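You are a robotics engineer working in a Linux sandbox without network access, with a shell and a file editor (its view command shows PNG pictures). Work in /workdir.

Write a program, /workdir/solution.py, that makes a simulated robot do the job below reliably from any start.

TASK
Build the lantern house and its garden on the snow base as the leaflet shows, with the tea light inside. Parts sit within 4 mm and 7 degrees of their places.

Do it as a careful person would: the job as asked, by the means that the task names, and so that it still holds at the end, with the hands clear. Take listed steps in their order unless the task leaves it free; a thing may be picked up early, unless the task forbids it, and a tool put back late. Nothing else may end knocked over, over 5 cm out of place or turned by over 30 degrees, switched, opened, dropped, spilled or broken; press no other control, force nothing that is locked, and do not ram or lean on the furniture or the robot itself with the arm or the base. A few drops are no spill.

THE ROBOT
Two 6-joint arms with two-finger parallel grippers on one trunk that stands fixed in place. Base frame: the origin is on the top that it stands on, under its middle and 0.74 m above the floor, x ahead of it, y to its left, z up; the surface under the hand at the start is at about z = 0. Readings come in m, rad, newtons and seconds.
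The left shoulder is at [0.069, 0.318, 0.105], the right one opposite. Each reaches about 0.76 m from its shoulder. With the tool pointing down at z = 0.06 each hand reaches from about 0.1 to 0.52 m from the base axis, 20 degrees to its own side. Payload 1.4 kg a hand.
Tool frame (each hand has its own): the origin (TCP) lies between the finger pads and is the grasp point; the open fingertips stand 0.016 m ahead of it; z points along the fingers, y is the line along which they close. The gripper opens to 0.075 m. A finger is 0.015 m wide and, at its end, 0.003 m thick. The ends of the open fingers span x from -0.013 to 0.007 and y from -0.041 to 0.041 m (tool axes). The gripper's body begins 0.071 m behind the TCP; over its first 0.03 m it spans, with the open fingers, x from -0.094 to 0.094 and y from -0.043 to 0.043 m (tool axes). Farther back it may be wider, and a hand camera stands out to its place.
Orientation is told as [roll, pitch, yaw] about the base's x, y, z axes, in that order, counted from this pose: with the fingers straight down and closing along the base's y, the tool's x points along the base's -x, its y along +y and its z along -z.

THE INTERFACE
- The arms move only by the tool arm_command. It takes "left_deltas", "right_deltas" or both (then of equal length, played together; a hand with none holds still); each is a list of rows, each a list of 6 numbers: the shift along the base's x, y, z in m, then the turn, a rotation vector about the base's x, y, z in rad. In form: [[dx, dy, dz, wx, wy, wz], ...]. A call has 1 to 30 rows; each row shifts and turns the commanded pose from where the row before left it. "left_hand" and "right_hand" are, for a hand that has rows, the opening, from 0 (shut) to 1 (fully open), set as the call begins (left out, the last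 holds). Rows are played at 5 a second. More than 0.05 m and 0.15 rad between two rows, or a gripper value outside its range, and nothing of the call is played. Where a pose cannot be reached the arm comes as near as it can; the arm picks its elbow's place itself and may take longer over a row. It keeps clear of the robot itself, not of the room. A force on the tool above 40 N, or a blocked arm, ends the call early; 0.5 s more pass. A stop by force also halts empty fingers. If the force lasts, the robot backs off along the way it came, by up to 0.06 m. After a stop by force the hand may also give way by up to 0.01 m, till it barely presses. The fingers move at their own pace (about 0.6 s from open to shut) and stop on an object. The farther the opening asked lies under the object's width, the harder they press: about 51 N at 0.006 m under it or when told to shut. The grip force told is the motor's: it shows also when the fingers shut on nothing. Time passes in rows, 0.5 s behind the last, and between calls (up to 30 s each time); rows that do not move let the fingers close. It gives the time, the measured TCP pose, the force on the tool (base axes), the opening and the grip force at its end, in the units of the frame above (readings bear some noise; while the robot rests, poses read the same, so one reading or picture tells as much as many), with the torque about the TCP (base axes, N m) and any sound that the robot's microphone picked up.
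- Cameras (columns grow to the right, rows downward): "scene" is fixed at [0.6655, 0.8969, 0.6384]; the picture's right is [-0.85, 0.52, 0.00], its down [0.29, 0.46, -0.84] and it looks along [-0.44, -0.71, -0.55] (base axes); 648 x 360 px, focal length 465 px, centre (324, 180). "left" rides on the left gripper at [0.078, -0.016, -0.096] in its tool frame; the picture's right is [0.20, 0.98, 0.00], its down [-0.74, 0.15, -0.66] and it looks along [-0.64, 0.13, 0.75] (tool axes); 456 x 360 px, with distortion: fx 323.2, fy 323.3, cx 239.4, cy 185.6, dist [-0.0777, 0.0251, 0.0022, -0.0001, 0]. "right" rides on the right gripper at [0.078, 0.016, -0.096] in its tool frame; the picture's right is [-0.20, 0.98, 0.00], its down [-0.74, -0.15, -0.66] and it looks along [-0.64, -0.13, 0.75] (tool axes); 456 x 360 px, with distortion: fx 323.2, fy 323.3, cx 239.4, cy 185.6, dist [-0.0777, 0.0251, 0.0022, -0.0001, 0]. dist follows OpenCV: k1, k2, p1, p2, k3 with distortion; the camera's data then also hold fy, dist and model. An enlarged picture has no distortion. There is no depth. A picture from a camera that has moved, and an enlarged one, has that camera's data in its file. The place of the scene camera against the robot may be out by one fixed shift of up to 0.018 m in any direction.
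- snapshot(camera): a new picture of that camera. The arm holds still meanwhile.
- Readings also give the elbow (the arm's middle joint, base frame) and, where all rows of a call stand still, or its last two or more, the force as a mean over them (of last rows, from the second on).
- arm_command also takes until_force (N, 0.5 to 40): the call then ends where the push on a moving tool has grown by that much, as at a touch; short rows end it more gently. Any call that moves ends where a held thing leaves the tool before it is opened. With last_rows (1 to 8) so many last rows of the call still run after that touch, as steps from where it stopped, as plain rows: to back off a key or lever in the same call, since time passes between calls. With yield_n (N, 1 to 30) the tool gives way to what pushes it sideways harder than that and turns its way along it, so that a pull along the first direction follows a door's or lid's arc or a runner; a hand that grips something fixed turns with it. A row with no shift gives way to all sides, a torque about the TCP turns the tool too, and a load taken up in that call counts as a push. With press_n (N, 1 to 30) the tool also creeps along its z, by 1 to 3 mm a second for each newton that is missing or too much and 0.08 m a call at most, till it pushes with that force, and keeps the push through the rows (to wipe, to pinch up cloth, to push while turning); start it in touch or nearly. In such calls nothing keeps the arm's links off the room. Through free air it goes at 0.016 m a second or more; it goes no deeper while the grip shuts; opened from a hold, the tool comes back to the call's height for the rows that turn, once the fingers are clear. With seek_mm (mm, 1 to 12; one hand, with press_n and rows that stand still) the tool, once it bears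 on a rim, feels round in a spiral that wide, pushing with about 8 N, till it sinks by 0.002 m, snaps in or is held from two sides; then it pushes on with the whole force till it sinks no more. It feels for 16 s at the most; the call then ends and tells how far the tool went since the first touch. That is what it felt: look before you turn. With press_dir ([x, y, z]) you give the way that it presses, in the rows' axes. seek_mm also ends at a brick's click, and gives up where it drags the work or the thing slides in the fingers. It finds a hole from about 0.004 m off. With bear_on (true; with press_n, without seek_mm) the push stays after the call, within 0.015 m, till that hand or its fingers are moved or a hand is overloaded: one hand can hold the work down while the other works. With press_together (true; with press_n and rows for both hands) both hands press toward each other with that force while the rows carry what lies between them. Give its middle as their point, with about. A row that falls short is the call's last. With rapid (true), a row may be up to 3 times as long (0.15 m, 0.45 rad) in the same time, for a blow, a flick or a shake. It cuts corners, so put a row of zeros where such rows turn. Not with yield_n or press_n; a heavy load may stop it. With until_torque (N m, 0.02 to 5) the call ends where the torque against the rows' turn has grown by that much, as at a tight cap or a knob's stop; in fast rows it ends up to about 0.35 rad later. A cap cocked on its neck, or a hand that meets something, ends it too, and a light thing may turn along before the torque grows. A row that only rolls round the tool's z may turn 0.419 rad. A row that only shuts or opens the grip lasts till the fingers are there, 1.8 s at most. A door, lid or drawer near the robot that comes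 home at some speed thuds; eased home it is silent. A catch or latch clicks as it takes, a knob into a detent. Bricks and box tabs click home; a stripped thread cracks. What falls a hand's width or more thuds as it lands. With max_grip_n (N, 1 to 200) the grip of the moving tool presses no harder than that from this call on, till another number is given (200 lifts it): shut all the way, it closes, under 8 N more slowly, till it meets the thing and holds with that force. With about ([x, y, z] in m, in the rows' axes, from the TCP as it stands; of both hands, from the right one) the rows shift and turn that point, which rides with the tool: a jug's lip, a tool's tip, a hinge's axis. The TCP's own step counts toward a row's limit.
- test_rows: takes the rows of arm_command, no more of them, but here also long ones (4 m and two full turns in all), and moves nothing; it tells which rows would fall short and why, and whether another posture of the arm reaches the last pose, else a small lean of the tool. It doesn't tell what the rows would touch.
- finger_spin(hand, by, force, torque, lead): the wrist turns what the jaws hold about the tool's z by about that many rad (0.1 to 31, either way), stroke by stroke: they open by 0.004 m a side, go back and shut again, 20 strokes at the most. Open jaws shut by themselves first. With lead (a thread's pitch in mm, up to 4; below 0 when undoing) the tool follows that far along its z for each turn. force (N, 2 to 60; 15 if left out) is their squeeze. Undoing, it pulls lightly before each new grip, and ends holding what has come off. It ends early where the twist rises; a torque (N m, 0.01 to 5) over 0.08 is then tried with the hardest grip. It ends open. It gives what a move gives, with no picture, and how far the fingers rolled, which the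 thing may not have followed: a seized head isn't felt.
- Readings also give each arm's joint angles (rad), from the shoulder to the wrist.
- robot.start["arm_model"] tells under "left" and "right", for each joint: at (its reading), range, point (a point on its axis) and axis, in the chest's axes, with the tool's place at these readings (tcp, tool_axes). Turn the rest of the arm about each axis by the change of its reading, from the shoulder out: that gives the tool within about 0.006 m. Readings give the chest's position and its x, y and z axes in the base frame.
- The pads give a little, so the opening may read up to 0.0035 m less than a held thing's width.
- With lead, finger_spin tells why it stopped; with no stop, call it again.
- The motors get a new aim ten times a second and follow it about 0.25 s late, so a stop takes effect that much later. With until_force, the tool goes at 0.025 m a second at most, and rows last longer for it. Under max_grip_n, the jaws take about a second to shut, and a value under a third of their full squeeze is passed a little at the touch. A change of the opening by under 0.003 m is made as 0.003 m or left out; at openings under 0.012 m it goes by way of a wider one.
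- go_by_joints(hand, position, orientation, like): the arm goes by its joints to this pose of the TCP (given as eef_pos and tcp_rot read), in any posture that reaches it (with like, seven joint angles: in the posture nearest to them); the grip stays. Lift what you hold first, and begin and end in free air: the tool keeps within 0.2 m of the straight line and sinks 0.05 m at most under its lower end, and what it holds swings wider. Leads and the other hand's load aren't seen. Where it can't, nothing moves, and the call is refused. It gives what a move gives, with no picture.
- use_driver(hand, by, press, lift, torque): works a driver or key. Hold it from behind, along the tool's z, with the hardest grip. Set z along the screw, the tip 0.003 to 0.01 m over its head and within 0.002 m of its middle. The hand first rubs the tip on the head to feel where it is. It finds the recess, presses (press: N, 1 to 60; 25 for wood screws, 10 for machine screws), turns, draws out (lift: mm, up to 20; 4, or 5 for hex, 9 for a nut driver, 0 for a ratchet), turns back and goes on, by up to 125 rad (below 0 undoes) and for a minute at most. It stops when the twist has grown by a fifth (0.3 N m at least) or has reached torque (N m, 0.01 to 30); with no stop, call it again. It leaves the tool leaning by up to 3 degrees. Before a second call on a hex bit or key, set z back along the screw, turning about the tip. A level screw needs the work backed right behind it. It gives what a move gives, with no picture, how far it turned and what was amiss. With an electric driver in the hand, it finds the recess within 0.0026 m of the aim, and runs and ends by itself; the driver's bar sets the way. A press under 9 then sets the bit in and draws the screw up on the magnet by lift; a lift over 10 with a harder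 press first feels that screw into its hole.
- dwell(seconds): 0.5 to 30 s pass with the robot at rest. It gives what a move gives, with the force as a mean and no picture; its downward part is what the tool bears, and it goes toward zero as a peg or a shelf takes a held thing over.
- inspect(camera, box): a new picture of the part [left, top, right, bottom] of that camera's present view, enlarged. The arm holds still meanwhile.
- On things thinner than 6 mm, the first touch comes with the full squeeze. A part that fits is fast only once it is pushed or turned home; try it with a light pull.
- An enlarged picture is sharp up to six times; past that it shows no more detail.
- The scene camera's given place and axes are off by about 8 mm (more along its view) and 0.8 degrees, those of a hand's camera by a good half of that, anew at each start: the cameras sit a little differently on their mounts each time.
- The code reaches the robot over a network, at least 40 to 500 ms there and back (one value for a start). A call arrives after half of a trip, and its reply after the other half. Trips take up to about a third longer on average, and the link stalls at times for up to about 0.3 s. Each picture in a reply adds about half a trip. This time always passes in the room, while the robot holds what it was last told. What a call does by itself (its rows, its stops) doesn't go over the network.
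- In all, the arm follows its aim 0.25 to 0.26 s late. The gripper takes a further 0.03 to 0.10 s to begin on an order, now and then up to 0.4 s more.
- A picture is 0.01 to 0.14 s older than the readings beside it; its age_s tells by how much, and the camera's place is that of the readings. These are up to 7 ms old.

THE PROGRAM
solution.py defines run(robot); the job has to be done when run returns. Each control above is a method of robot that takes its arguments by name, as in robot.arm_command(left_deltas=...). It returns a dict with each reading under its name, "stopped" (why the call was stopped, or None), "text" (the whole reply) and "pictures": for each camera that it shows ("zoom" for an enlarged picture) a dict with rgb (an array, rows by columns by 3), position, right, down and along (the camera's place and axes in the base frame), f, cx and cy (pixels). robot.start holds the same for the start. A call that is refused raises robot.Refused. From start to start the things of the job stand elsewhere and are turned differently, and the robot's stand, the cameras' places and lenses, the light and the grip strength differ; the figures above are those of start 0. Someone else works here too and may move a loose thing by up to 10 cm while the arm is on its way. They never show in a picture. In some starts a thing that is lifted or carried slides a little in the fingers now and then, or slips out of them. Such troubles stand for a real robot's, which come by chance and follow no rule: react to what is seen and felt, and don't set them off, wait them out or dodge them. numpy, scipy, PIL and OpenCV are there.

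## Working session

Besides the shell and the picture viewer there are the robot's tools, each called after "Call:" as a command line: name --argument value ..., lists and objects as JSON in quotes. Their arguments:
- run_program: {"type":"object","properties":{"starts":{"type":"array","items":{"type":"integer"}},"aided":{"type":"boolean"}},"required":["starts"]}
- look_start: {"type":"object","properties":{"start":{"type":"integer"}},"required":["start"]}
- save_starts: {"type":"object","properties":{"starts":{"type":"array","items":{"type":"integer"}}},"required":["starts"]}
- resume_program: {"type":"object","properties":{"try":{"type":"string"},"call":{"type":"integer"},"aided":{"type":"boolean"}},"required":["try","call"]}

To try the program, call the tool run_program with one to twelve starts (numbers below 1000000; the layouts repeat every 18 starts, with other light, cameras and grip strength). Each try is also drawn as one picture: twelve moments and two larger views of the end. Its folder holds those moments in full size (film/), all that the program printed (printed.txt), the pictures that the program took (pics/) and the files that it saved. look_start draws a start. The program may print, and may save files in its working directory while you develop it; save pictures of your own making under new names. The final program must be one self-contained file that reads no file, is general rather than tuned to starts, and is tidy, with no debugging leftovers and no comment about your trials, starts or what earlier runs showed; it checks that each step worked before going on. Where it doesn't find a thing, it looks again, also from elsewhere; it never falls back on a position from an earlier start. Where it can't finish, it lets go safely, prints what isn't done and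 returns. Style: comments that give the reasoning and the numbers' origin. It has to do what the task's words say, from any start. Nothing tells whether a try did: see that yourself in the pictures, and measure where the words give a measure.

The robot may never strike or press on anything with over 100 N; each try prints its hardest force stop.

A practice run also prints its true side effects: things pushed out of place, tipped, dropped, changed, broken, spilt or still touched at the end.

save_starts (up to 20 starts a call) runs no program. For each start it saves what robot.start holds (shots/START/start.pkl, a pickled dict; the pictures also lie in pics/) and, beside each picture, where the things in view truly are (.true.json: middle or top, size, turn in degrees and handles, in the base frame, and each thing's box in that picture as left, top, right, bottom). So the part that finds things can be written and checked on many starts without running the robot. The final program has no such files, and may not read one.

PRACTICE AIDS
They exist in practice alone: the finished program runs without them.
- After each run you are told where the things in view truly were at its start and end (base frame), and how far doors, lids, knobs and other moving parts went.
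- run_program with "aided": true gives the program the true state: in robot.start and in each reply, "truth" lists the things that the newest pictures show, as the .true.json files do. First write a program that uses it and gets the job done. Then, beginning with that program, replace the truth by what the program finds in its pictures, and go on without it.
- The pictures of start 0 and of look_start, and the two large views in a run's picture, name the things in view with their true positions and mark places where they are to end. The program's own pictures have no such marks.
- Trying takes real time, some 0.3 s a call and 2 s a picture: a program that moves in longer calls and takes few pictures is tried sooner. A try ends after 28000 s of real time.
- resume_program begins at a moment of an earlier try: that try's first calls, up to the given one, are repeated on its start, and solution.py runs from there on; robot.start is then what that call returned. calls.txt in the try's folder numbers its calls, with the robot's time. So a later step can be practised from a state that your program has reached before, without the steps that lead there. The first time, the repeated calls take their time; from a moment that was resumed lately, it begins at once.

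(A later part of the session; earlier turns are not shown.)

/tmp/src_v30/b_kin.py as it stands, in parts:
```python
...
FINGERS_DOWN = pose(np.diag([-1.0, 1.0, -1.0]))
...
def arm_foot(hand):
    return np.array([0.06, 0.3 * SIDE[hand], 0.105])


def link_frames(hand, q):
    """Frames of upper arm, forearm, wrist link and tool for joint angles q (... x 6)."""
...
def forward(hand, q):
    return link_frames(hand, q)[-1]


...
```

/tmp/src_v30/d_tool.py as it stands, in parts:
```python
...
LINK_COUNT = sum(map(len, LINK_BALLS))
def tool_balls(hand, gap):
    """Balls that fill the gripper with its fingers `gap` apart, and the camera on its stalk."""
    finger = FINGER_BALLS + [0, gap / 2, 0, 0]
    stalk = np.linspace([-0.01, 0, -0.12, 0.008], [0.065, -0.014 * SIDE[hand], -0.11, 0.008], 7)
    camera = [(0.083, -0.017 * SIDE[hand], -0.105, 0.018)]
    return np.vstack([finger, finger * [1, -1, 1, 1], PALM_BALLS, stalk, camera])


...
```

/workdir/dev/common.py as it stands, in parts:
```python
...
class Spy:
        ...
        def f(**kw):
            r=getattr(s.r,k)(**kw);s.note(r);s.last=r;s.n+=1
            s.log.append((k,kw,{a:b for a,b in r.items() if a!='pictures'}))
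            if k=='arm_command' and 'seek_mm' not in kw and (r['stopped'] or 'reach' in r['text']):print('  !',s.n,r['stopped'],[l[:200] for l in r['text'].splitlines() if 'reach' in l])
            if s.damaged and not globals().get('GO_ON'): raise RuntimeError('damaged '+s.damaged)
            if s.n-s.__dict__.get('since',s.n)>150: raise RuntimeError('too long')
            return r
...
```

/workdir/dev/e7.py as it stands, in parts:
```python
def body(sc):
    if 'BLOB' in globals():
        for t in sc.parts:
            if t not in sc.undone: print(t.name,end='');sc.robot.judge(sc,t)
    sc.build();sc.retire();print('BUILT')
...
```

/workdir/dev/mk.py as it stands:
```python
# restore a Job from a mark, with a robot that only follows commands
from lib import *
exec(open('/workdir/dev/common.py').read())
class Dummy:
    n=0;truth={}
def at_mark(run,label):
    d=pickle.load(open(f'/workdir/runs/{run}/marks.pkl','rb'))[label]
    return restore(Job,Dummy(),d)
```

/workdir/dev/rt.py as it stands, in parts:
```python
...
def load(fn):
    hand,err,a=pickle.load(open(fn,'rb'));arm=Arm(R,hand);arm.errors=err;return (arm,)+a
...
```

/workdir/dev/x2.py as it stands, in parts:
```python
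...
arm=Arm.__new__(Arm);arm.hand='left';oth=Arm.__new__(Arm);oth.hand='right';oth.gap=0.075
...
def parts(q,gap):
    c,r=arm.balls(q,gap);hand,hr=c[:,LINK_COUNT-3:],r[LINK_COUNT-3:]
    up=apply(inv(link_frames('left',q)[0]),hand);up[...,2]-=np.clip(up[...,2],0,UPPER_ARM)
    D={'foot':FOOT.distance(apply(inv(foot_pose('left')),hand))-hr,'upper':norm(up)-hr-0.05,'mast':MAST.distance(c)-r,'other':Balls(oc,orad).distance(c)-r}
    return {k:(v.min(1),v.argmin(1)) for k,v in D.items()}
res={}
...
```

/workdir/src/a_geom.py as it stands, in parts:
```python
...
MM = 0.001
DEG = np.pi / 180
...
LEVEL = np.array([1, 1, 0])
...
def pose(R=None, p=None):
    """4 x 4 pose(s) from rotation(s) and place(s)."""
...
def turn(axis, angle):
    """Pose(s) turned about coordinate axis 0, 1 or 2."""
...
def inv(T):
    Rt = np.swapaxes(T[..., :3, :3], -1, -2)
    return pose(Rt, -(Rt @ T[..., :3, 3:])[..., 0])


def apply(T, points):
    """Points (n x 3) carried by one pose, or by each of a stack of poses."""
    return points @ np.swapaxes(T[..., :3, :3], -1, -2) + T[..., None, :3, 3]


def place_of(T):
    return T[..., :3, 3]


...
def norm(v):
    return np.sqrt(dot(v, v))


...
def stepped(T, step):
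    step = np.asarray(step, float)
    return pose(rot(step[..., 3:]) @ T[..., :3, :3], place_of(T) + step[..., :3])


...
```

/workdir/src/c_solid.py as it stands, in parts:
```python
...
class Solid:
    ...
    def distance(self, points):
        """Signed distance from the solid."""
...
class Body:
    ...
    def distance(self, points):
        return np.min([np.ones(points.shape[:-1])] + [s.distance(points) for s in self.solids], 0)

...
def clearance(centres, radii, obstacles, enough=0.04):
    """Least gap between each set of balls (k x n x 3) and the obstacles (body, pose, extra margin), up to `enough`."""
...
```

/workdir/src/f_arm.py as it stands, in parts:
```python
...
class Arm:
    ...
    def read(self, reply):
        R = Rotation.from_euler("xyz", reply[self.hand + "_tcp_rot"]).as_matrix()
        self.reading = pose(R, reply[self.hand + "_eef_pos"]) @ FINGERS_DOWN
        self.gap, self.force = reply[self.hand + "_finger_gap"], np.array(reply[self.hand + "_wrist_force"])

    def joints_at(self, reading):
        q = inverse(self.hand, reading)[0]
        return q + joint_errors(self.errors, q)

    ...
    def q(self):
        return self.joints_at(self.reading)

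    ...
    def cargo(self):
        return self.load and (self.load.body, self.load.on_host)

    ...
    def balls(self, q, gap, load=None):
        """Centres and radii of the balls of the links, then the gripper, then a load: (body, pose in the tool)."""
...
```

```bash
cd /workdir/dev && cat > x3.py <<'EOF'
from mk import *
shots,log,P,E=pickle.load(open('/workdir/runs/033_start20/out.pkl','rb'))
sc=at_mark('033_start20','over fence+');a=sc.arms[0];f=sc.things['fence']
for k,T in P.items():
    if sc.things[k].host is None: sc.things[k].pose=T
print(a.errors[:6]/DEG, {k:(place_of(T)/MM).round() for k,T in P.items() if k in('roof','chimney','base','star','tall tree')})
r0=log[499][2];a.read(r0);f.host=a;f.pose=a.pose@inv(sc.arms[0].joints_at and forward('left',a.joints_at(pose(Rotation.from_euler('xyz',log[500][2]['left_tcp_rot']).as_matrix(),log[500][2]['left_eef_pos'])@FINGERS_DOWN)))@P['fence']
for i in (499,501):
    r0=log[i-2][2];T=pose(Rotation.from_euler('xyz',r0['left_tcp_rot']).as_matrix(),r0['left_eef_pos'])@FINGERS_DOWN
    for d in log[i-1][1]['left_deltas']:
        T=stepped(T,d);q=a.joints_at(T);c,r=a.balls(q[None],a.gap,a.cargo())
        print((place_of(forward('left',q))/MM).round(),(place_of(forward('left',q)@a.mount)/MM).round(),{n:int(clearance(c,r,[(sc.things[n].body,sc.things[n].pose,0)],0.2)[0]/MM) for n in('roof','chimney','star','tall tree','red gable')})
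    print()
EOF
python x3.py; grep -n "^def clearance" -A22 ../src/c_solid.py
```

```text
[ 1.9011 -0.5862 -0.6739 -2.458   1.4899 -0.7544] {'base': array([330., 297.,   0.]), 'roof': array([338., 311.,  73.]), 'chimney': array([337., 311., 140.]), 'tall tree': array([288., 396.,  10.]), 'star': array([246., 349.,  10.])}
[574. 371.  67.] [515. 258.  59.] {'roof': 21, 'chimney': 66, 'star': 34, 'tall tree': 72, 'red gable': 30}
[577. 371.  89.] [518. 258.  78.] {'roof': 18, 'chimney': 74, 'star': 31, 'tall tree': 72, 'red gable': 27}
[579. 371. 123.] [522. 258. 109.] {'roof': 13, 'chimney': 81, 'star': 28, 'tall tree': 71, 'red gable': 24}
[579. 371. 163.] [522. 258. 145.] {'roof': 10, 'chimney': 74, 'star': 26, 'tall tree': 75, 'red gable': 21}
[576. 371. 203.] [520. 259. 180.] {'roof': 17, 'chimney': 67, 'star': 25, 'tall tree': 77, 'red gable': 26}
[565. 374. 232.] [506. 263. 208.] {'roof': 45, 'chimney': 68, 'star': 25, 'tall tree': 83, 'red gable': 51}
[546. 380. 236.] [475. 276. 216.] {'roof': 96, 'chimney': 94, 'star': 52, 'tall tree': 91, 'red gable': 99}
[526. 385. 240.] [444. 289. 224.] {'roof': 86, 'chimney': 74, 'star': 91, 'tall tree': 116, 'red gable': 136}
[505. 390. 244.] [413. 303. 232.] {'roof': 69, 'chimney': 52, 'star': 107, 'tall tree': 149, 'red gable': 129}
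[484. 393. 247.] [382. 317. 241.] {'roof': 63, 'chimney': 44, 'star': 109, 'tall tree': 136, 'red gable': 111}
[462. 395. 251.] [352. 331. 249.] {'roof': 69, 'chimney': 45, 'star': 112, 'tall tree': 129, 'red gable': 104}
[440. 396. 253.] [324. 345. 257.] {'roof': 81, 'chimney': 59, 'star': 114, 'tall tree': 130, 'red gable': 126}
[419. 396. 256.] [297. 359. 264.] {'roof': 98, 'chimney': 73, 'star': 117, 'tall tree': 130, 'red gable': 147}
[398. 394. 258.] [273. 372. 269.] {'roof': 93, 'chimney': 91, 'star': 115, 'tall tree': 131, 'red gable': 153}
[377. 390. 259.] [250. 385. 274.] {'roof': 90, 'chimney': 89, 'star': 122, 'tall tree': 143, 'red gable': 162}
[357. 385. 260.] [231. 395. 276.] {'roof': 90, 'chimney': 81, 'star': 125, 'tall tree': 138, 'red gable': 160}
[337. 378. 261.] [214. 404. 278.] {'roof': 87, 'chimney': 75, 'star': 127, 'tall tree': 135, 'red gable': 153}
[319. 369. 261.] [200. 410. 277.] {'roof': 90, 'chimney': 71, 'star': 130, 'tall tree': 134, 'red gable': 146}
[302. 359. 261.] [188. 414. 276.] {'roof': 92, 'chimney': 69, 'star': 132, 'tall tree': 134, 'red gable': 141}
[286. 346. 261.] [180. 415. 273.] {'roof': 94, 'chimney': 70, 'star': 127, 'tall tree': 135, 'red gable': 137}
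[271. 332. 261.] [174. 413. 270.] {'roof': 95, 'chimney': 73, 'star': 125, 'tall tree': 137, 'red gable': 135}
[258. 317. 262.] [170. 409. 267.] {'roof': 95, 'chimney': 79, 'star': 126, 'tall tree': 143, 'red gable': 135}
[246. 301. 263.] [167. 402. 264.] {'roof': 97, 'chimney': 87, 'star': 130, 'tall tree': 151, 'red gable': 136}
[242. 294. 251.] [168. 397. 248.] {'roof': 92, 'chimney': 83, 'star': 123, 'tall tree': 145, 'red gable': 126}
[248. 299. 218.] [168. 398. 212.] {'roof': 64, 'chimney': 67, 'star': 94, 'tall tree': 122, 'red gable': 97}
[250. 302. 186.] [164. 396. 178.] {'roof': 44, 'chimney': 57, 'star': 68, 'tall tree': 101, 'red gable': 70}
[250. 303. 164.] [160. 393. 155.] {'roof': 35, 'chimney': 59, 'star': 51, 'tall tree': 91, 'red gable': 52}
[249. 303. 152.] [157. 391. 142.] {'roof': 34, 'chimney': 59, 'star': 43, 'tall tree': 86, 'red gable': 44}
[248. 303. 139.] [154. 388. 129.] {'roof': 30, 'chimney': 63, 'star': 35, 'tall tree': 81, 'red gable': 36}
[246. 302. 129.] [151. 386. 119.] {'roof': 24, 'chimney': 65, 'star': 28, 'tall tree': 78, 'red gable': 30}

[238. 301.  85.] [132. 372.  78.] {'roof': 13, 'chimney': 59, 'star': 14, 'tall tree': 64, 'red gable': 24}
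[242. 306.  92.] [136. 376.  86.] {'roof': 6, 'chimney': 55, 'star': 9, 'tall tree': 62, 'red gable': 18}
[247. 312.  99.] [139. 380.  93.] {'roof': 7, 'chimney': 53, 'star': 6, 'tall tree': 60, 'red gable': 14}
[251. 317. 107.] [143. 384. 101.] {'roof': 12, 'chimney': 53, 'star': 4, 'tall tree': 60, 'red gable': 15}
[255. 322. 114.] [146. 388. 109.] {'roof': 17, 'chimney': 51, 'star': 4, 'tall tree': 59, 'red gable': 20}
[259. 327. 121.] [149. 392. 117.] {'roof': 22, 'chimney': 49, 'star': 7, 'tall tree': 57, 'red gable': 25}
[262. 332. 129.] [152. 395. 125.] {'roof': 28, 'chimney': 48, 'star': 12, 'tall tree': 55, 'red gable': 31}
[266. 337. 136.] [155. 399. 133.] {'roof': 34, 'chimney': 46, 'star': 17, 'tall tree': 53, 'red gable': 38}
[270. 342. 144.] [157. 402. 140.] {'roof': 39, 'chimney': 45, 'star': 23, 'tall tree': 51, 'red gable': 46}
[275. 350. 157.] [162. 407. 154.] {'roof': 46, 'chimney': 43, 'star': 35, 'tall tree': 49, 'red gable': 59}
[287. 366. 186.] [170. 417. 181.] {'roof': 55, 'chimney': 42, 'star': 63, 'tall tree': 63, 'red gable': 91}
[299. 381. 204.] [178. 422. 201.] {'roof': 65, 'chimney': 54, 'star': 84, 'tall tree': 73, 'red gable': 115}
[313. 393. 204.] [189. 421. 208.] {'roof': 63, 'chimney': 62, 'star': 94, 'tall tree': 77, 'red gable': 127}
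[330. 404. 205.] [203. 417. 213.] {'roof': 63, 'chimney': 70, 'star': 95, 'tall tree': 87, 'red gable': 139}
[349. 414. 205.] [222. 410. 217.] {'roof': 64, 'chimney': 74, 'star': 92, 'tall tree': 92, 'red gable': 144}
[369. 421. 204.] [244. 401. 218.] {'roof': 67, 'chimney': 71, 'star': 90, 'tall tree': 97, 'red gable': 132}
[392. 426. 203.] [270. 390. 217.] {'roof': 73, 'chimney': 70, 'star': 80, 'tall tree': 82, 'red gable': 121}
[415. 429. 202.] [299. 378. 214.] {'roof': 72, 'chimney': 54, 'star': 81, 'tall tree': 74, 'red gable': 113}
[439. 429. 200.] [330. 364. 208.] {'roof': 46, 'chimney': 31, 'star': 94, 'tall tree': 88, 'red gable': 101}
[457. 428. 198.] [353. 353. 203.] {'roof': 32, 'chimney': 19, 'star': 100, 'tall tree': 88, 'red gable': 89}
[470. 426. 196.] [372. 345. 198.] {'roof': 26, 'chimney': 18, 'star': 109, 'tall tree': 94, 'red gable': 85}
[486. 423. 194.] [394. 335. 192.] {'roof': 23, 'chimney': 25, 'star': 108, 'tall tree': 106, 'red gable': 93}
[507. 418. 191.] [424. 321. 184.] {'roof': 37, 'chimney': 44, 'star': 101, 'tall tree': 123, 'red gable': 110}
[530. 410. 187.] [459. 306. 173.] {'roof': 68, 'chimney': 74, 'star': 58, 'tall tree': 93, 'red gable': 121}
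[552. 401. 183.] [493. 290. 162.] {'roof': 59, 'chimney': 86, 'star': 22, 'tall tree': 80, 'red gable': 65}
[572. 389. 178.] [525. 274. 152.] {'roof': 11, 'chimney': 73, 'star': 29, 'tall tree': 78, 'red gable': 21}
[576. 382. 140.] [526. 267. 120.] {'roof': 15, 'chimney': 79, 'star': 32, 'tall tree': 75, 'red gable': 25}
[576. 377. 109.] [522. 263.  94.] {'roof': 20, 'chimney': 83, 'star': 34, 'tall tree': 76, 'red gable': 28}
[574. 374.  90.] [519. 260.  78.] {'roof': 22, 'chimney': 76, 'star': 35, 'tall tree': 77, 'red gable': 31}
[573. 372.  79.] [517. 259.  69.] {'roof': 23, 'chimney': 72, 'star': 36, 'tall tree': 76, 'red gable': 33}

203:def clearance(centres, radii, obstacles, enough=0.04):
204-    """Least gap between each set of balls (k x n x 3) and the obstacles (body, pose, extra margin), up to `enough`."""
205-    gaps = np.full(centres.shape[:2], float(enough))
206-    flat = centres.reshape(-1, 3)
207-    all_radii = np.tile(radii, len(centres))
208-    squares = (flat ** 2).sum(-1)
209-    for body, T, margin in obstacles:
210-        middle = apply(T, body.middle[None])[0]
211-        near = np.nonzero(squares - 2 * flat @ middle + middle @ middle < (body.radius + margin + enough + all_radii) ** 2)[0]
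212-        if len(near):
213-            d = body.distance(apply(inv(T), flat[near])) - all_radii[near] - margin
214-            gaps.flat[near] = np.minimum(gaps.flat[near], d)
215-    return gaps.min(1)
216-
217-
218-def hidden(eye, points, obstacles):
219-    """Which of the points one of the obstacles hides from the eye, or each from its own."""
220-    length = norm(eye - points)
221-    ray = (eye - points) / length[:, None]
222-    result = np.zeros(len(points), bool)
223-    for body, T, _ in obstacles:
224-        to_middle = apply(T, body.middle[None])[0] - points
225-        nearest = (to_middle * ray).sum(1)
```

```bash
cd /workdir/dev && cat > x3.py <<'EOF'
from mk import *
shots,log,P,E=pickle.load(open('/workdir/runs/033_start20/out.pkl','rb'))
sc=at_mark('033_start20','over fence+');a=sc.arms[0];f=sc.things['fence']
for k,T in P.items():
    if sc.things[k].host is None: sc.things[k].pose=T
r0=log[499][2];a.read(r0);f.host=a;f.pose=P['fence'];print(a.cargo()[1])
for i in (501,):
    r0=log[i-2][2];T=pose(Rotation.from_euler('xyz',r0['left_tcp_rot']).as_matrix(),r0['left_eef_pos'])@FINGERS_DOWN
    for d in log[i-1][1]['left_deltas'][:]:
        T=stepped(T,d);q=a.joints_at(T);c,r=a.balls(q[None],a.gap,a.cargo())
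        out={}
        for n in('roof','chimney','star'):
            t=sc.things[n];dd=t.body.distance(apply(inv(t.pose),c[0]))-r;out[n]=(int(dd.min()/MM),int(dd.argmin()),(c[0][dd.argmin()]/MM).round().tolist())
        print((place_of(forward('left',q))/MM).round(),(np.array(d[:3])/MM).round(),round(norm(np.array(d[3:])),2),out)
print(LINK_COUNT,len(tool_balls('left',0.005)))
EOF
python x3.py
```

```text
[[ 0.5799 -0.     -0.8147  0.0339]
 [-0.     -1.     -0.      0.    ]
 [-0.8147  0.     -0.5799  0.0153]
 [ 0.      0.      0.      1.    ]]
[238. 301.  85.] [4. 6. 6.] 0.02 {'roof': (13, 20, [245.0, 301.0, 77.0]), 'chimney': (59, 51, [247.0, 303.0, 174.0]), 'star': (14, 56, [220.0, 333.0, 119.0])}
[242. 306.  92.] [4. 6. 7.] 0.02 {'roof': (6, 16, [252.0, 304.0, 80.0]), 'chimney': (55, 51, [251.0, 307.0, 181.0]), 'star': (9, 56, [224.0, 338.0, 127.0])}
[247. 312.  99.] [4. 6. 7.] 0.02 {'roof': (0, 224, [258.0, 309.0, 74.0]), 'chimney': (53, 51, [254.0, 310.0, 188.0]), 'star': (6, 50, [232.0, 336.0, 125.0])}
[251. 317. 107.] [4. 5. 7.] 0.02 {'roof': (-1, 222, [268.0, 310.0, 81.0]), 'chimney': (53, 51, [258.0, 314.0, 195.0]), 'star': (4, 50, [236.0, 340.0, 132.0])}
[255. 322. 114.] [4. 5. 7.] 0.02 {'roof': (-1, 217, [278.0, 311.0, 88.0]), 'chimney': (51, 45, [259.0, 321.0, 178.0]), 'star': (4, 44, [244.0, 339.0, 131.0])}
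[259. 327. 121.] [4. 5. 7.] 0.02 {'roof': (2, 208, [281.0, 315.0, 93.0]), 'chimney': (49, 45, [262.0, 325.0, 185.0]), 'star': (-2, 329, [249.0, 343.0, 96.0])}
[262. 332. 129.] [4. 5. 7.] 0.02 {'roof': (7, 208, [285.0, 321.0, 101.0]), 'chimney': (48, 203, [283.0, 316.0, 132.0]), 'star': (-3, 303, [244.0, 353.0, 105.0])}
[266. 337. 136.] [4. 5. 7.] 0.02 {'roof': (13, 208, [289.0, 326.0, 108.0]), 'chimney': (42, 203, [287.0, 321.0, 139.0]), 'star': (0, 290, [246.0, 355.0, 113.0])}
[270. 342. 144.] [4. 5. 7.] 0.02 {'roof': (19, 208, [293.0, 332.0, 116.0]), 'chimney': (38, 203, [290.0, 326.0, 147.0]), 'star': (6, 286, [253.0, 358.0, 121.0])}
[275. 350. 157.] [ 6.  8. 12.] 0.04 {'roof': (29, 208, [300.0, 341.0, 129.0]), 'chimney': (34, 204, [298.0, 335.0, 153.0]), 'star': (18, 348, [260.0, 367.0, 129.0])}
[287. 366. 186.] [11. 16. 27.] 0.08 {'roof': (41, 207, [313.0, 357.0, 164.0]), 'chimney': (36, 204, [310.0, 352.0, 182.0]), 'star': (48, 346, [275.0, 382.0, 153.0])}
[299. 381. 204.] [12. 16. 17.] 0.09 {'roof': (50, 259, [323.0, 375.0, 177.0]), 'chimney': (48, 380, [322.0, 370.0, 195.0]), 'star': (72, 346, [285.0, 397.0, 172.0])}
[313. 393. 204.] [14. 13.  0.] 0.13 {'roof': (49, 259, [337.0, 390.0, 176.0]), 'chimney': (59, 380, [337.0, 384.0, 194.0]), 'star': (84, 349, [289.0, 410.0, 174.0])}
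[330. 404. 205.] [16. 12.  0.] 0.13 {'roof': (52, 259, [353.0, 403.0, 176.0]), 'chimney': (70, 74, [340.0, 391.0, 224.0]), 'star': (95, 160, [196.0, 420.0, 216.0])}
[349. 414. 205.] [18. 10. -0.] 0.13 {'roof': (60, 259, [371.0, 415.0, 175.0]), 'chimney': (74, 104, [317.0, 396.0, 240.0]), 'star': (92, 160, [215.0, 413.0, 220.0])}
[369. 421. 204.] [20.  8. -0.] 0.13 {'roof': (67, 64, [376.0, 420.0, 190.0]), 'chimney': (71, 135, [324.0, 378.0, 256.0]), 'star': (90, 160, [237.0, 403.0, 222.0])}
[392. 426. 203.] [22.  6. -1.] 0.13 {'roof': (71, 286, [366.0, 425.0, 183.0]), 'chimney': (70, 135, [352.0, 377.0, 255.0]), 'star': (80, 160, [263.0, 391.0, 220.0])}
[415. 429. 202.] [23.  4. -1.] 0.13 {'roof': (66, 300, [371.0, 419.0, 185.0]), 'chimney': (54, 160, [291.0, 377.0, 217.0]), 'star': (81, 160, [291.0, 377.0, 217.0])}
[439. 429. 200.] [24.  2. -2.] 0.13 {'roof': (46, 160, [322.0, 363.0, 211.0]), 'chimney': (31, 160, [322.0, 363.0, 211.0]), 'star': (94, 160, [322.0, 363.0, 211.0])}
[457. 428. 198.] [17. -0. -2.] 0.09 {'roof': (32, 160, [346.0, 351.0, 206.0]), 'chimney': (19, 160, [346.0, 351.0, 206.0]), 'star': (100, 160, [346.0, 351.0, 206.0])}
[470. 426. 196.] [14. -1. -2.] 0.07 {'roof': (26, 160, [365.0, 343.0, 201.0]), 'chimney': (18, 160, [365.0, 343.0, 201.0]), 'star': (109, 160, [365.0, 343.0, 201.0])}
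[486. 423. 194.] [16. -2. -2.] 0.08 {'roof': (23, 160, [387.0, 332.0, 195.0]), 'chimney': (25, 160, [387.0, 332.0, 195.0]), 'star': (108, 0, [86.0, 304.0, 155.0])}
[507. 418. 191.] [21. -4. -3.] 0.11 {'roof': (37, 160, [417.0, 318.0, 186.0]), 'chimney': (44, 160, [417.0, 318.0, 186.0]), 'star': (105, 0, [89.0, 303.0, 154.0])}
[530. 410. 187.] [24. -6. -4.] 0.13 {'roof': (68, 160, [451.0, 301.0, 174.0]), 'chimney': (74, 160, [451.0, 301.0, 174.0]), 'star': (102, 0, [93.0, 302.0, 153.0])}
[552. 401. 183.] [23. -8. -4.] 0.13 {'roof': (96, 160, [486.0, 285.0, 163.0]), 'chimney': (106, 160, [486.0, 285.0, 163.0]), 'star': (99, 0, [97.0, 300.0, 152.0])}
[572. 389. 178.] [ 21. -10.  -4.] 0.13 {'roof': (120, 139, [508.0, 356.0, 214.0]), 'chimney': (113, 9, [398.0, 289.0, 352.0]), 'star': (97, 0, [100.0, 299.0, 151.0])}
[576. 382. 140.] [  4.  -7. -37.] 0.06 {'roof': (105, 160, [520.0, 262.0, 120.0]), 'chimney': (96, 9, [410.0, 286.0, 327.0]), 'star': (94, 1, [127.0, 297.0, 197.0])}
[576. 377. 109.] [ -1.  -5. -31.] 0.06 {'roof': (86, 160, [516.0, 257.0, 95.0]), 'chimney': (83, 9, [418.0, 286.0, 308.0]), 'star': (91, 1, [131.0, 297.0, 195.0])}
[574. 374.  90.] [ -2.  -3. -19.] 0.04 {'roof': (78, 160, [512.0, 255.0, 79.0]), 'chimney': (76, 9, [422.0, 285.0, 295.0]), 'star': (89, 1, [133.0, 297.0, 194.0])}
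[573. 372.  79.] [ -1.  -2. -11.] 0.02 {'roof': (78, 160, [510.0, 253.0, 70.0]), 'chimney': (72, 9, [424.0, 285.0, 288.0]), 'star': (88, 1, [134.0, 297.0, 193.0])}
14 147
```

View /workdir/runs/033_start20/film/11_1352s.png

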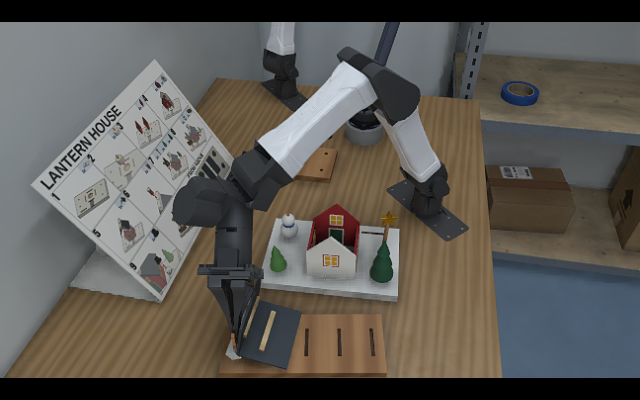

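```bash
cd /workdir/dev && cat x1.py x2.py; ls ../runs/032_start0; head -c 1500 ../runs/032_start0/printed.txt; tail -30 ../runs/032_start0/solution.py
```

```text
import pickle,re
def run(robot):
    sc=Scene.__new__(Scene);arms=[Arm(robot,h) for h in HANDS];arm,other=arms
    for a in arms:
        a.errors=np.zeros(14);q=a.q
        rise=inverse(a.hand,stepped(a.pose,np.r_[0.03*EZ,turn(2,-SIDE[a.hand]*q[0])[:3,:3]@EY*-0.12]))[0]
        a.play(paced(a.hand,dense([q,rise,[q[0],-0.5,1.6,1.3,*q[4:]],[q[0],*SURVEYING],np.r_[max(q[0],0),PARKED]])))
    arm.play(paced('left',dense([arm.q,[0.2,0.0,1.5,1.2,1.57,0]])));q0=inverse('left',arm.command)[0]
    out=[];obs=[(MAST,np.eye(4),0),*other.as_obstacles(0)]
    for gap in (0.05,0.017):
        arm.set_gap(gap,4);n=0
        while n<230:
            Q=RANDOM.uniform(JOINT_LOW,JOINT_HIGH,(4000,6));Q[:,0]=RANDOM.uniform(-0.8,2.4,4000);T=forward('left',Q)
            k=(joint_room(Q)>0.08)&(T[:,2,3]>0.0)&(T[:,2,3]<0.4)&(tilt_of(T)>1.3);Q=Q[k]
            g=gaps(arm,Q,obs,gap)[0];low=gaps(arm,Q,obs,gap)[1]
            for qb in Q[(g<-0.005)&(g>-0.03)&(low>0.005)]:
                qa=qb+RANDOM.normal(size=(30,6))*0.3;ga=gaps(arm,qa,obs,gap)[0];qa=qa[(ga>0.039)&(joint_room(qa)>0.08)]
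                if not len(qa): continue
                qa=qa[norm(qa-qb).argmin()];path=np.vstack([np.linspace(q0,qa,11)[1:],np.linspace(qa,qb,21)[1:]])
                if gaps(arm,path[:10],obs,gap)[0].min()<0.035 or joint_room(path).min()<0.06: continue
                Ts=np.concatenate([arm.command[None],forward('left',path)])
                try: t=robot.test_rows(left_deltas=step_between(Ts[:-1],Ts[1:]).round(4).tolist())['text']
                except robot.Refused as e: t='REF '+str(e)
                if n<3: print(t[:500])
                out.append((gap,path,t));n+=1
    pickle.dump((out,other.q),open('self.pkl','wb'))
from lib import *
import re
out,oq=pickle.load(open('/workdir/runs/032_start0/self.pkl','rb'))
arm=Arm.__new__(Arm);arm.hand='left';oth=Arm.__new__(Arm);oth.hand='right';oth.gap=0.075
oc,orad=oth.balls(oq,0.075)
def parts(q,gap):
    c,r=arm.balls(q,gap);hand,hr=c[:,LINK_COUNT-3:],r[LINK_COUNT-3:]
    up=apply(inv(link_frames('left',q)[0]),hand);up[...,2]-=np.clip(up[...,2],0,UPPER_ARM)
    D={'foot':FOOT.distance(apply(inv(foot_pose('left')),hand))-hr,'upper':norm(up)-hr-0.05,'mast':MAST.distance(c)-r,'other':Balls(oc,orad).distance(c)-r}
    return {k:(v.min(1),v.argmin(1)) for k,v in D.items()}
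res={}
for gap,path,t in out:
    m=re.search(r'\(row (\d+): ([^;]*);',t)
    if t.startswith('REF'): continue
    k=int(m[1])-1 if m else 29;P=parts(path[[k-1,k]],gap);w=min(P,key=lambda n:P[n][0][1])
    res.setdefault((w,m[2] if m else 'free'),[]).append((P[w][0].mean()*1000,P[w][1][1],gap,path[k]))
if __name__=='__main__':
  for k,v in sorted(res.items()):
    a=np.array([x[0] for x in v]);print(k,len(v),np.percentile(a,[0,10,50,75,90,100]).round())
    if k[1]!='free': print('     top',[(round(x[0]),int(x[1]),x[2]) for x in sorted(v,key=lambda x:-x[0])[:8]])
  print(LINK_COUNT,len(FINGER_BALLS),len(PALM_BALLS))
calls.txt
film
film.png
pics
printed.txt
self.pkl
solution.py
every row is in reach
left hand would fall short: row 27, 28, 29 (row 27: the arm would meet the robot's body; short by 0.003 m and 0.017 rad; no clear posture reaches the last pose from here; it does with the tool turned by [0.175, 0.175, -0.052] rad about the base axes)
left hand would fall short: row 23, 24, 25, 26, 27, 28, 29, 30 (row 23: the arm would meet the robot's body; short by 0.008 m and 0.035 rad; another posture of the arm reaches the last pose)
left hand would fall short: row 30 (row 30: the arm would meet the robot's body; short by 0.015 m and 0.052 rad; no clear posture reaches the last pose from here; it does with the tool turned by [0.017, 0.262, 0.0] rad about the base axes)
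left hand would fall short: row 26, 27, 28, 29, 30 (row 26: the arm would meet the robot's body; short by 0.004 m and 0.017 rad; no clear posture reaches the last pose from here)
left hand would fall short: row 30 (row 30: the arm would meet the robot's body; short by 0.006 m and 0.035 rad; no clear posture reaches the last pose from here)
                self.install(thing)
                self.robot.judge(self, thing)
        for arm in self.arms:
            self.park(arm)
import pickle,re
def run(robot):
    sc=Scene.__new__(Scene);arms=[Arm(robot,h) for h in HANDS];arm,other=arms
    for a in arms:
        a.errors=np.zeros(14);q=a.q
        rise=inverse(a.hand,stepped(a.pose,np.r_[0.03*EZ,turn(2,-SIDE[a.hand]*q[0])[:3,:3]@EY*-0.12]))[0]
        a.play(paced(a.hand,dense([q,rise,[q[0],-0.5,1.6,1.3,*q[4:]],[q[0],*SURVEYING],np.r_[max(q[0],0),PARKED]])))
    arm.play(paced('left',dense([arm.q,[0.2,0.0,1.5,1.2,1.57,0]])));q0=inverse('left',arm.command)[0]
    out=[];obs=[(MAST,np.eye(4),0),*other.as_obstacles(0)]
    for gap in (0.05,0.017):
        arm.set_gap(gap,4);n=0
        while n<230:
            Q=RANDOM.uniform(JOINT_LOW,JOINT_HIGH,(4000,6));Q[:,0]=RANDOM.uniform(-0.8,2.4,4000);T=forward('left',Q)
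            k=(joint_room(Q)>0.08)&(T[:,2,3]>0.0)&(T[:,2,3]<0.4)&(tilt_of(T)>1.3);Q=Q[k]
            g=gaps(arm,Q,obs,gap)[0];low=gaps(arm,Q,obs,gap)[1]
            for qb in Q[(g<-0.005)&(g>-0.03)&(low>0.005)]:
                qa=qb+RANDOM.normal(size=(30,6))*0.3;ga=gaps(arm,qa,obs,gap)[0];qa=qa[(ga>0.039)&(joint_room(qa)>0.08)]
                if not len(qa): continue
                qa=qa[norm(qa-qb).argmin()];path=np.vstack([np.linspace(q0,qa,11)[1:],np.linspace(qa,qb,21)[1:]])
                if gaps(arm,path[:10],obs,gap)[0].min()<0.035 or joint_room(path).min()<0.06: continue
                Ts=np.concatenate([arm.command[None],forward('left',path)])
                try: t=robot.test_rows(left_deltas=step_between(Ts[:-1],Ts[1:]).round(4).tolist())['text']
                except robot.Refused as e: t='REF '+str(e)
                if n<3: print(t[:500])
                out.append((gap,path,t));n+=1
    pickle.dump((out,other.q),open('self.pkl','wb'))
```

```bash
cd /workdir/dev && python x2.py; cat > x4.py <<'EOF'
from x2 import *
for q in ([-0.658,-0.771,2.639,1.012,0.639,-1.234],[-0.66,-0.77,2.65,1.01,0.64,-1.22]):
    print({k:(round(v[0][0]*1000),int(v[1][0])) for k,v in parts(np.array([q]),0.0042).items()})
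c,r=arm.balls(np.array([q]),0.004);print((c[0][[0,1,2,11,12,13,-1,-2]]/MM).round())
EOF
python x4.py
```

```text
('foot', "the arm would meet the robot's body") 8 [-9. -7. -2.  5. 15. 23.]
     top [(23, 3, 0.017), (11, 53, 0.017), (3, 4, 0.017), (-2, 149, 0.017), (-2, 53, 0.017), (-3, 140, 0.017), (-6, 149, 0.017), (-9, 139, 0.05)]
('mast', 'free') 124 [-28. -19. -10.  -6.  -4.  -2.]
('mast', 'the arm would meet the other arm') 3 [-9. -9. -6. -4. -3. -3.]
     top [(-3, 8, 0.05), (-6, 10, 0.017), (-9, 9, 0.05)]
('mast', "the arm would meet the robot's body") 92 [-31. -25. -18. -13.  -6.  51.]
     top [(51, 10, 0.017), (39, 160, 0.017), (-2, 65, 0.05), (-2, 15, 0.017), (-3, 160, 0.017), (-3, 16, 0.05), (-5, 14, 0.05), (-5, 160, 0.05)]
('other', 'free') 1 [-9. -9. -9. -9. -9. -9.]
('other', 'the arm would meet the other arm') 91 [-17. -11.  -3.   3.  18.  37.]
     top [(37, 135, 0.05), (31, 160, 0.05), (31, 64, 0.017), (30, 64, 0.05), (25, 80, 0.05), (24, 14, 0.017), (23, 102, 0.017), (21, 14, 0.05)]
('other', "the arm would meet the robot's body") 1 [16. 16. 16. 16. 16. 16.]
     top [(16, 12, 0.017)]
('upper', 'free') 16 [-23. -14.  -6.  -5.  -4.  -4.]
('upper', "the arm would meet the robot's body") 137 [-17. -10.  -5.  -1.   3.  32.]
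     top [(32, 49, 0.05), (22, 149, 0.05), (19, 49, 0.017), (14, 139, 0.017), (14, 149, 0.017), (13, 46, 0.05), (10, 149, 0.017), (6, 139, 0.05)]
14 48 43
{'foot': (20, 149), 'upper': (8, 149), 'mast': (93, 4), 'other': (426, 4)}
{'foot': (17, 149), 'upper': (6, 149), 'mast': (93, 4), 'other': (425, 4)}
[[ 48. 291. 141.]
 [ 19. 268. 179.]
 [-11. 245. 218.]
 [137. 360. 239.]
 [178. 392. 217.]
 [172. 387. 251.]
 [112. 364.  67.]
 [119. 363.  85.]]
```

```bash
cd /workdir/dev && cat > x4.py <<'EOF'
from x2 import *
H=[x for k,v in res.items() if k[1].endswith('body') for x in [(k[0],)+y for y in v] if k[0] in('upper','foot') or x[1]>10]
H.append(('upper',7,149,0.004,np.array([-0.658,-0.771,2.639,1.012,0.639,-1.234])))
for w,g,i,gap,q in sorted(H,key=lambda x:(x[2],x[1])):
    if i in(149,148,160) or g>2:
        c,r=arm.balls(q[None],gap);j=i+(LINK_COUNT-3)*(w!='mast');p=c[0,j]
        sw=pose(p=arm_foot('left'))@turn(2,-q[0])
        print(w,round(g),i,'in upper',(apply(inv(link_frames('left',q)[0]),p[None])[0]/MM).round(),'in swing',(apply(inv(sw),p[None])[0]/MM).round(),'in foot',((p-arm_foot('left')*LEVEL)/MM).round(),q.round(2))
EOF
python x4.py
```

```text
foot 23 3 in upper [ 88.   4. -88.] in swing [118.   4. -77.] in foot [  50. -107.   28.] [ 1.16 -0.12  2.34  1.3   1.38 -1.16]
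foot 3 4 in upper [  37.  -58. -110.] in swing [ 90. -58. -92.] in foot [  32. -102.   13.] [ 0.7  -0.33  2.56  1.04  1.31  0.48]
mast 51 10 in upper [242.   0. 192.] in swing [324.   0.  53.] in foot [  68. -317.  158.] [ 1.36  0.5   2.1  -0.8   2.14  1.  ]
other 16 12 in upper [165. 150. 597.] in swing [638. 150.  33.] in foot [ 249. -607.  138.] [ 1.41  1.25  1.04 -1.05  2.42 -1.69]
upper 13 46 in upper [ 47. -49. -34.] in swing [ 68. -49. -33.] in foot [ 42. -72.  72.] [ 0.42 -0.03  2.58  1.25  0.73  1.22]
upper 19 49 in upper [ 79. -16. -14.] in swing [ 99. -16.  10.] in foot [-28. -97. 115.] [ 1.69 -0.3   2.43  1.33  1.52  1.29]
upper 32 49 in upper [ 73. -60.  12.] in swing [ 93. -60.   8.] in foot [ -22. -109.  113.] [1.2  0.06 2.44 1.38 0.79 0.63]
upper 2 50 in upper [ 46. -29. -34.] in swing [ 74. -29.  17.] in foot [ 57. -56. 122.] [ 0.4  -0.94  2.57  1.13  1.13  0.5 ]
foot 11 53 in upper [  39.   68. -101.] in swing [ 73.  68. -94.] in foot [46. 89. 11.] [-0.34 -0.14  2.53  1.18  2.2   1.  ]
upper 5 98 in upper [ 39.  45. -27.] in swing [ 65.  45. -14.] in foot [57. 55. 91.] [-0.17 -0.29  2.6   1.14  2.08 -0.67]
upper 3 128 in upper [ 49. -28. -27.] in swing [ 76. -28.   5.] in foot [ 45. -67. 110.] [ 0.63 -0.58  2.6   1.1   1.21  0.62]
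upper 3 128 in upper [ 18. -62.  -9.] in swing [ 38. -62.   8.] in foot [-36. -64. 113.] [ 1.06 -0.89  2.74  1.16  0.72  0.5 ]
upper 4 128 in upper [ 50. -32. -23.] in swing [ 74. -32.  11.] in foot [-17. -79. 116.] [ 1.37 -0.63  2.59  1.13  1.36  0.99]
upper 5 139 in upper [ 79. -19. -24.] in swing [ 78. -19.  58.] in foot [ 10. -80. 163.] [ 1.21 -1.08  2.82  0.96  0.76  1.53]
upper 6 139 in upper [ 75. -20. -35.] in swing [ 96. -20.  33.] in foot [  4. -98. 138.] [ 1.32 -0.85  2.88  0.8   0.69  0.61]
upper 14 139 in upper [ 88.  15. -29.] in swing [109.  15.  26.] in foot [ 93.  59. 131.] [-0.43 -0.61  2.81  0.88  2.2  -0.81]
upper -17 149 in upper [47. -8. 72.] in swing [34. -8. 85.] in foot [ 33.  14. 190.] [-0.62 -0.41  2.32  1.26  1.68 -0.02]
upper -17 149 in upper [ 21. -44.  75.] in swing [ 16. -44.  78.] in foot [ 33. -34. 183.] [-0.41 -0.32  2.51  1.23  1.07 -0.  ]
upper -15 149 in upper [ 15. -50.  52.] in swing [ 17. -50.  54.] in foot [ 20. -49. 159.] [-0.07 -0.35  2.55  1.15  1.35  0.16]
upper -14 149 in upper [ 24. -46.  32.] in swing [ 15. -46.  40.] in foot [-44. -20. 145.] [ 1.46 -0.78  2.51  1.13  1.7   0.31]
upper -14 149 in upper [ 41. -34.  73.] in swing [ 20. -34.  84.] in foot [ 30. -26. 189.] [-0.31 -0.5   2.39  1.23  0.9  -0.18]
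upper -14 149 in upper [ 45. -21.  24.] in swing [ 56. -21.  36.] in foot [ 55.  24. 141.] [-0.77 -0.31  2.34  1.4   2.42  0.78]
upper -12 149 in upper [38. 40. 88.] in swing [-13.  40.  90.] in foot [ 29.  31. 195.] [ 1.07 -0.76  2.36  1.38  1.56 -0.46]
upper -12 149 in upper [54. -8. 59.] in swing [45. -8. 76.] in foot [ 40. -21. 181.] [ 0.3  -0.43  2.32  1.17  1.54 -0.09]
upper -11 149 in upper [48. 27. 51.] in swing [42. 27. 67.] in foot [ 47.  17. 172.] [ 0.22 -0.44  2.35  1.21  1.31 -0.49]
upper -10 149 in upper [43. 35. 67.] in swing [54. 35. 72.] in foot [ 62. -18. 177.] [ 0.86 -0.13  2.33  1.35  1.23 -0.61]
upper -10 149 in upper [54.  5. 27.] in swing [49.  5. 54.] in foot [ 27. -41. 159.] [ 1.08 -0.61  2.3   1.38  0.6  -0.99]
upper -10 149 in upper [57. -5. 20.] in swing [67. -5. 38.] in foot [ 59.  31. 143.] [-0.56 -0.33  2.34  1.17  2.37  0.45]
upper -10 149 in upper [ 29. -45. -17.] in swing [ 53. -45.   9.] in foot [  5. -69. 114.] [ 0.79 -0.82  2.53  1.14  2.19  0.75]
upper -9 149 in upper [ 43. -35.  -9.] in swing [ 50. -35.  32.] in foot [ 12. -60. 137.] [ 0.76 -1.02  2.52  0.86  1.71  0.22]
upper -9 149 in upper [51. 26. 35.] in swing [57. 26. 50.] in foot [ 62.  -7. 155.] [ 0.53 -0.33  2.33  1.26  0.97 -0.74]
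upper -9 149 in upper [ 54. -20.   5.] in swing [ 57. -20.  39.] in foot [ 60.   3. 144.] [-0.37 -0.72  2.43  0.93  1.85  0.17]
upper -9 149 in upper [ 55. -16.  62.] in swing [  6. -16.  82.] in foot [ -2. -17. 187.] [ 0.51 -0.9   2.29  1.24  0.81 -0.42]
upper -9 149 in upper [50. 29. 10.] in swing [47. 29. 43.] in foot [ 53.  13. 148.] [ 0.32 -0.82  2.38  1.24  0.86 -0.92]
upper -8 149 in upper [ 33.  45. -16.] in swing [56. 45. -2.] in foot [ 69.  21. 103.] [ 0.38 -0.39  2.48  1.35  0.82 -1.31]
upper -8 149 in upper [ 22. -50. -15.] in swing [ 47. -50.  -1.] in foot [ 29. -62. 104.] [ 0.32 -0.58  2.57  1.04  2.03  0.6 ]
upper -8 149 in upper [ 39. -35. -23.] in swing [ 60. -35.  21.] in foot [ 64. -28. 126.] [-0.11 -1.01  2.47  1.34  2.41  1.08]
upper -8 149 in upper [29. 51. 63.] in swing [21. 51. 69.] in foot [ 26. -48. 174.] [ 2.25 -0.41  2.41  1.43  1.18 -0.81]
upper -8 149 in upper [ 23.  42. -33.] in swing [ 58.  42. -13.] in foot [20. 69. 92.] [-0.66 -0.64  2.57  1.15  0.86 -1.15]
upper -7 149 in upper [ 30. -51.  22.] in swing [ 34. -51.  35.] in foot [ -6. -61. 140.] [ 0.69 -0.55  2.57  0.86  0.76 -0.06]
upper -7 149 in upper [59. -1. 20.] in swing [51. -1. 54.] in foot [ 50.   4. 159.] [-0.1  -0.73  2.38  0.96  1.42 -0.2 ]
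upper -7 149 in upper [46. 36.  5.] in swing [61. 36. 21.] in foot [ 57.  41. 126.] [-0.1  -0.37  2.4   1.25  0.88 -1.  ]
upper -7 149 in upper [56. -1. 20.] in swing [31. -1. 59.] in foot [ -1. -31. 164.] [ 1.57 -1.05  2.39  0.98  1.86  0.02]
upper -7 149 in upper [51. 29. 35.] in swing [39. 29. 59.] in foot [ 19. -44. 164.] [ 1.81 -0.65  2.4   1.04  1.75 -0.27]
upper -7 149 in upper [44. 40. 34.] in swing [38. 40. 53.] in foot [ 55.  -1. 158.] [ 0.83 -0.59  2.38  1.24  1.12 -0.74]
upper -7 149 in upper [59.  3. 46.] in swing [76.  3. 49.] in foot [ 76.   8. 154.] [-0.07 -0.06  2.27  1.31  2.46  0.44]
upper -7 149 in upper [ 57. -14.  -6.] in swing [ 66. -14.  33.] in foot [-50. -46. 138.] [ 2.18 -0.71  2.38  1.17  2.43  0.67]
upper -7 149 in upper [56. -5. 11.] in swing [41. -5. 52.] in foot [ 24. -34. 157.] [ 0.81 -1.    2.4   0.98  0.94 -0.44]
upper -7 149 in upper [ 44.  20. -32.] in swing [66. 20. 30.] in foot [  1. -69. 135.] [ 1.85 -1.2   2.51  0.96  0.84 -0.83]
upper -7 149 in upper [ 18. -56. -11.] in swing [ 39. -56.   9.] in foot [-26. -63. 114.] [ 1.   -0.99  2.58  1.1   2.02  0.67]
upper -7 149 in upper [38. 47. 62.] in swing [-12.  47.  66.] in foot [ -3.  49. 171.] [ 0.18 -1.    2.43  1.18  1.86 -0.38]
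upper -6 149 in upper [ 52. -27.  38.] in swing [ 65. -27.  46.] in foot [ 13. -70. 151.] [ 1.   -0.16  2.39  1.04  1.22 -0.09]
foot -6 149 in upper [ 48. -42.  11.] in swing [ 35. -42.  46.] in foot [-31. -45. 151.] [ 1.31 -1.03  2.5   0.83  0.8  -0.14]
upper -6 149 in upper [ 25.  39. -39.] in swing [66. 39.  3.] in foot [ 45.  62. 108.] [-0.42 -1.07  2.62  0.85  1.1  -0.75]
upper -6 149 in upper [ 19. -57.   3.] in swing [ 24. -57.  19.] in foot [-29. -54. 124.] [ 0.9  -1.21  2.61  0.9   1.5   0.29]
upper -6 149 in upper [61. -3. 25.] in swing [63. -3. 51.] in foot [ 45. -44. 156.] [ 0.73 -0.49  2.37  0.98  1.58 -0.11]
upper -5 149 in upper [24. 56. 30.] in swing [13. 56. 38.] in foot [ 56. -13. 143.] [ 1.58 -0.86  2.54  1.08  1.6  -0.57]
upper -5 149 in upper [  1. -60.  16.] in swing [  7. -60.   9.] in foot [ 42. -44. 114.] [-0.65 -1.    2.71  0.83  0.94  0.1 ]
upper -5 149 in upper [53. 31. 39.] in swing [56. 31. 56.] in foot [ 21. -60. 161.] [ 1.74 -0.37  2.37  1.11  1.44 -0.45]
upper -5 149 in upper [ 58.   8. -17.] in swing [72.  8. 31.] in foot [ 68.  26. 136.] [-0.26 -0.81  2.48  0.77  2.07  0.06]
upper -5 149 in upper [ 45.  13. -39.] in swing [70. 13. 32.] in foot [ 66.  27. 137.] [-0.2  -1.28  2.59  0.61  1.88 -0.09]
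upper -5 149 in upper [61.  5. 22.] in swing [73.  5. 38.] in foot [ 71. -18. 143.] [ 0.32 -0.27  2.35  1.04  2.21  0.18]
upper -4 149 in upper [ 13. -60.  21.] in swing [ 16. -60.  25.] in foot [-50. -37. 130.] [ 1.2  -0.7   2.68  0.78  0.58 -0.01]
upper -4 149 in upper [ 41. -49.  51.] in swing [ 34. -49.  64.] in foot [-35. -48. 169.] [ 1.25 -0.45  2.39  1.28  1.83  0.41]
upper -3 149 in upper [  8.  56. -28.] in swing [49. 56. -2.] in foot [ 13.  73. 103.] [-0.55 -1.22  2.72  0.67  1.73 -0.5 ]
upper -3 149 in upper [60. -0. -9.] in swing [61. -0. 45.] in foot [ 54.  29. 150.] [-0.5  -0.98  2.38  1.14  0.59 -0.92]
upper -3 149 in upper [20. 60. -7.] in swing [35. 60. 15.] in foot [ 53. -45. 120.] [ 1.75 -1.12  2.6   0.97  1.37 -0.75]
upper -2 149 in upper [ 27.  54. -18.] in swing [50. 54. 12.] in foot [  6. -74. 117.] [ 2.31 -1.    2.64  0.72  1.77 -0.47]
upper -2 149 in upper [36. 52. 51.] in swing [34. 52. 61.] in foot [ 61.  11. 166.] [ 0.82 -0.39  2.5   1.02  2.48 -0.18]
upper -2 149 in upper [44. 45. -2.] in swing [56. 45. 24.] in foot [ 67.  29. 129.] [ 0.27 -0.63  2.55  0.73  2.43 -0.12]
upper -2 149 in upper [ 61. -17.  -6.] in swing [ 68. -17.  39.] in foot [ 59.  37. 144.] [-0.8  -0.78  2.45  0.8   1.23 -0.17]
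foot -2 149 in upper [36. 59. 37.] in swing [ 5. 59. 50.] in foot [ 45.  39. 155.] [ 0.76 -1.05  2.55  0.9   2.43 -0.28]
upper -2 149 in upper [53. 33. 10.] in swing [72. 33. 16.] in foot [ 79.   5. 121.] [ 0.37 -0.11  2.46  0.86  2.26 -0.08]
upper -1 149 in upper [ 44. -15. -45.] in swing [ 82. -15.  -8.] in foot [ 24. -80.  97.] [ 1.1  -0.66  2.6   0.57  1.35 -0.12]
upper -1 149 in upper [ 46.  23. -39.] in swing [81. 23.  2.] in foot [ -4. -84. 107.] [ 1.9  -0.74  2.58  0.65  2.41  0.13]
upper -1 149 in upper [ 47.   0. -45.] in swing [80.  0. 23.] in foot [ 11. -80. 128.] [ 1.44 -1.13  2.58  0.64  2.04  0.11]
upper -1 149 in upper [ 28. -24. -54.] in swing [ 80. -24. -11.] in foot [-52. -65.  94.] [ 1.96 -0.92  2.63  0.79  2.22  0.51]
upper 0 149 in upper [ 54.   4. -38.] in swing [ 84.   4. -15.] in foot [84. -7. 90.] [ 0.13 -0.39  2.51  0.84  0.77 -0.7 ]
upper 0 149 in upper [37. 53. 27.] in swing [35. 53. 43.] in foot [ 63.   7. 148.] [ 0.88 -0.6   2.54  0.86  2.47 -0.2 ]
upper 1 149 in upper [ 42.  -5. -52.] in swing [ 77.  -5. -35.] in foot [ 59. -50.  70.] [ 0.64 -0.34  2.56  0.85  0.59 -0.83]
upper 1 149 in upper [41. 54. 31.] in swing [32. 54. 50.] in foot [ 56.  30. 155.] [ 0.55 -0.68  2.52  0.9   2.33 -0.26]
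upper 1 149 in upper [ 25. -57. -28.] in swing [ 56. -57.  11.] in foot [ 37. -70. 116.] [ 0.29 -1.12  2.71  0.49  0.68 -0.02]
upper 2 149 in upper [ 59.  -9. -32.] in swing [87. -9. 11.] in foot [-23. -84. 116.] [ 1.74 -0.66  2.52  0.65  1.53 -0.08]
upper 3 149 in upper [ 48.  14. -44.] in swing [84. 14. 11.] in foot [ 48. -71. 116.] [ 1.14 -0.9   2.58  0.6   1.46 -0.29]
upper 4 149 in upper [ 53. -43.  81.] in swing [ 81. -43.  75.] in foot [-20. -90. 180.] [1.3  0.1  2.33 1.24 1.17 0.03]
upper 7 149 in upper [ 21.  19. -70.] in swing [ 84.  19. -35.] in foot [55. 66. 70.] [-0.66 -0.77  2.64  1.01  0.64 -1.23]
upper 10 149 in upper [  5.  20. -73.] in swing [ 80.  20. -42.] in foot [55. 62. 63.] [-0.6  -0.89  2.7   0.92  0.68 -1.13]
upper 14 149 in upper [ 44. -67.  48.] in swing [ 50. -67.  57.] in foot [-24. -80. 162.] [ 0.92 -0.26  2.43  1.24  1.67  0.48]
upper 22 149 in upper [  9.  39. -77.] in swing [ 87.  39. -39.] in foot [32. 90. 66.] [-0.8  -0.93  2.72  0.89  0.83 -1.16]
mast 39 160 in upper [ 276. -133.  347.] in swing [ 213. -133.  400.] in foot [-128. -216.  505.] [ 1.55 -0.22  1.55 -1.13  0.8   1.26]
```

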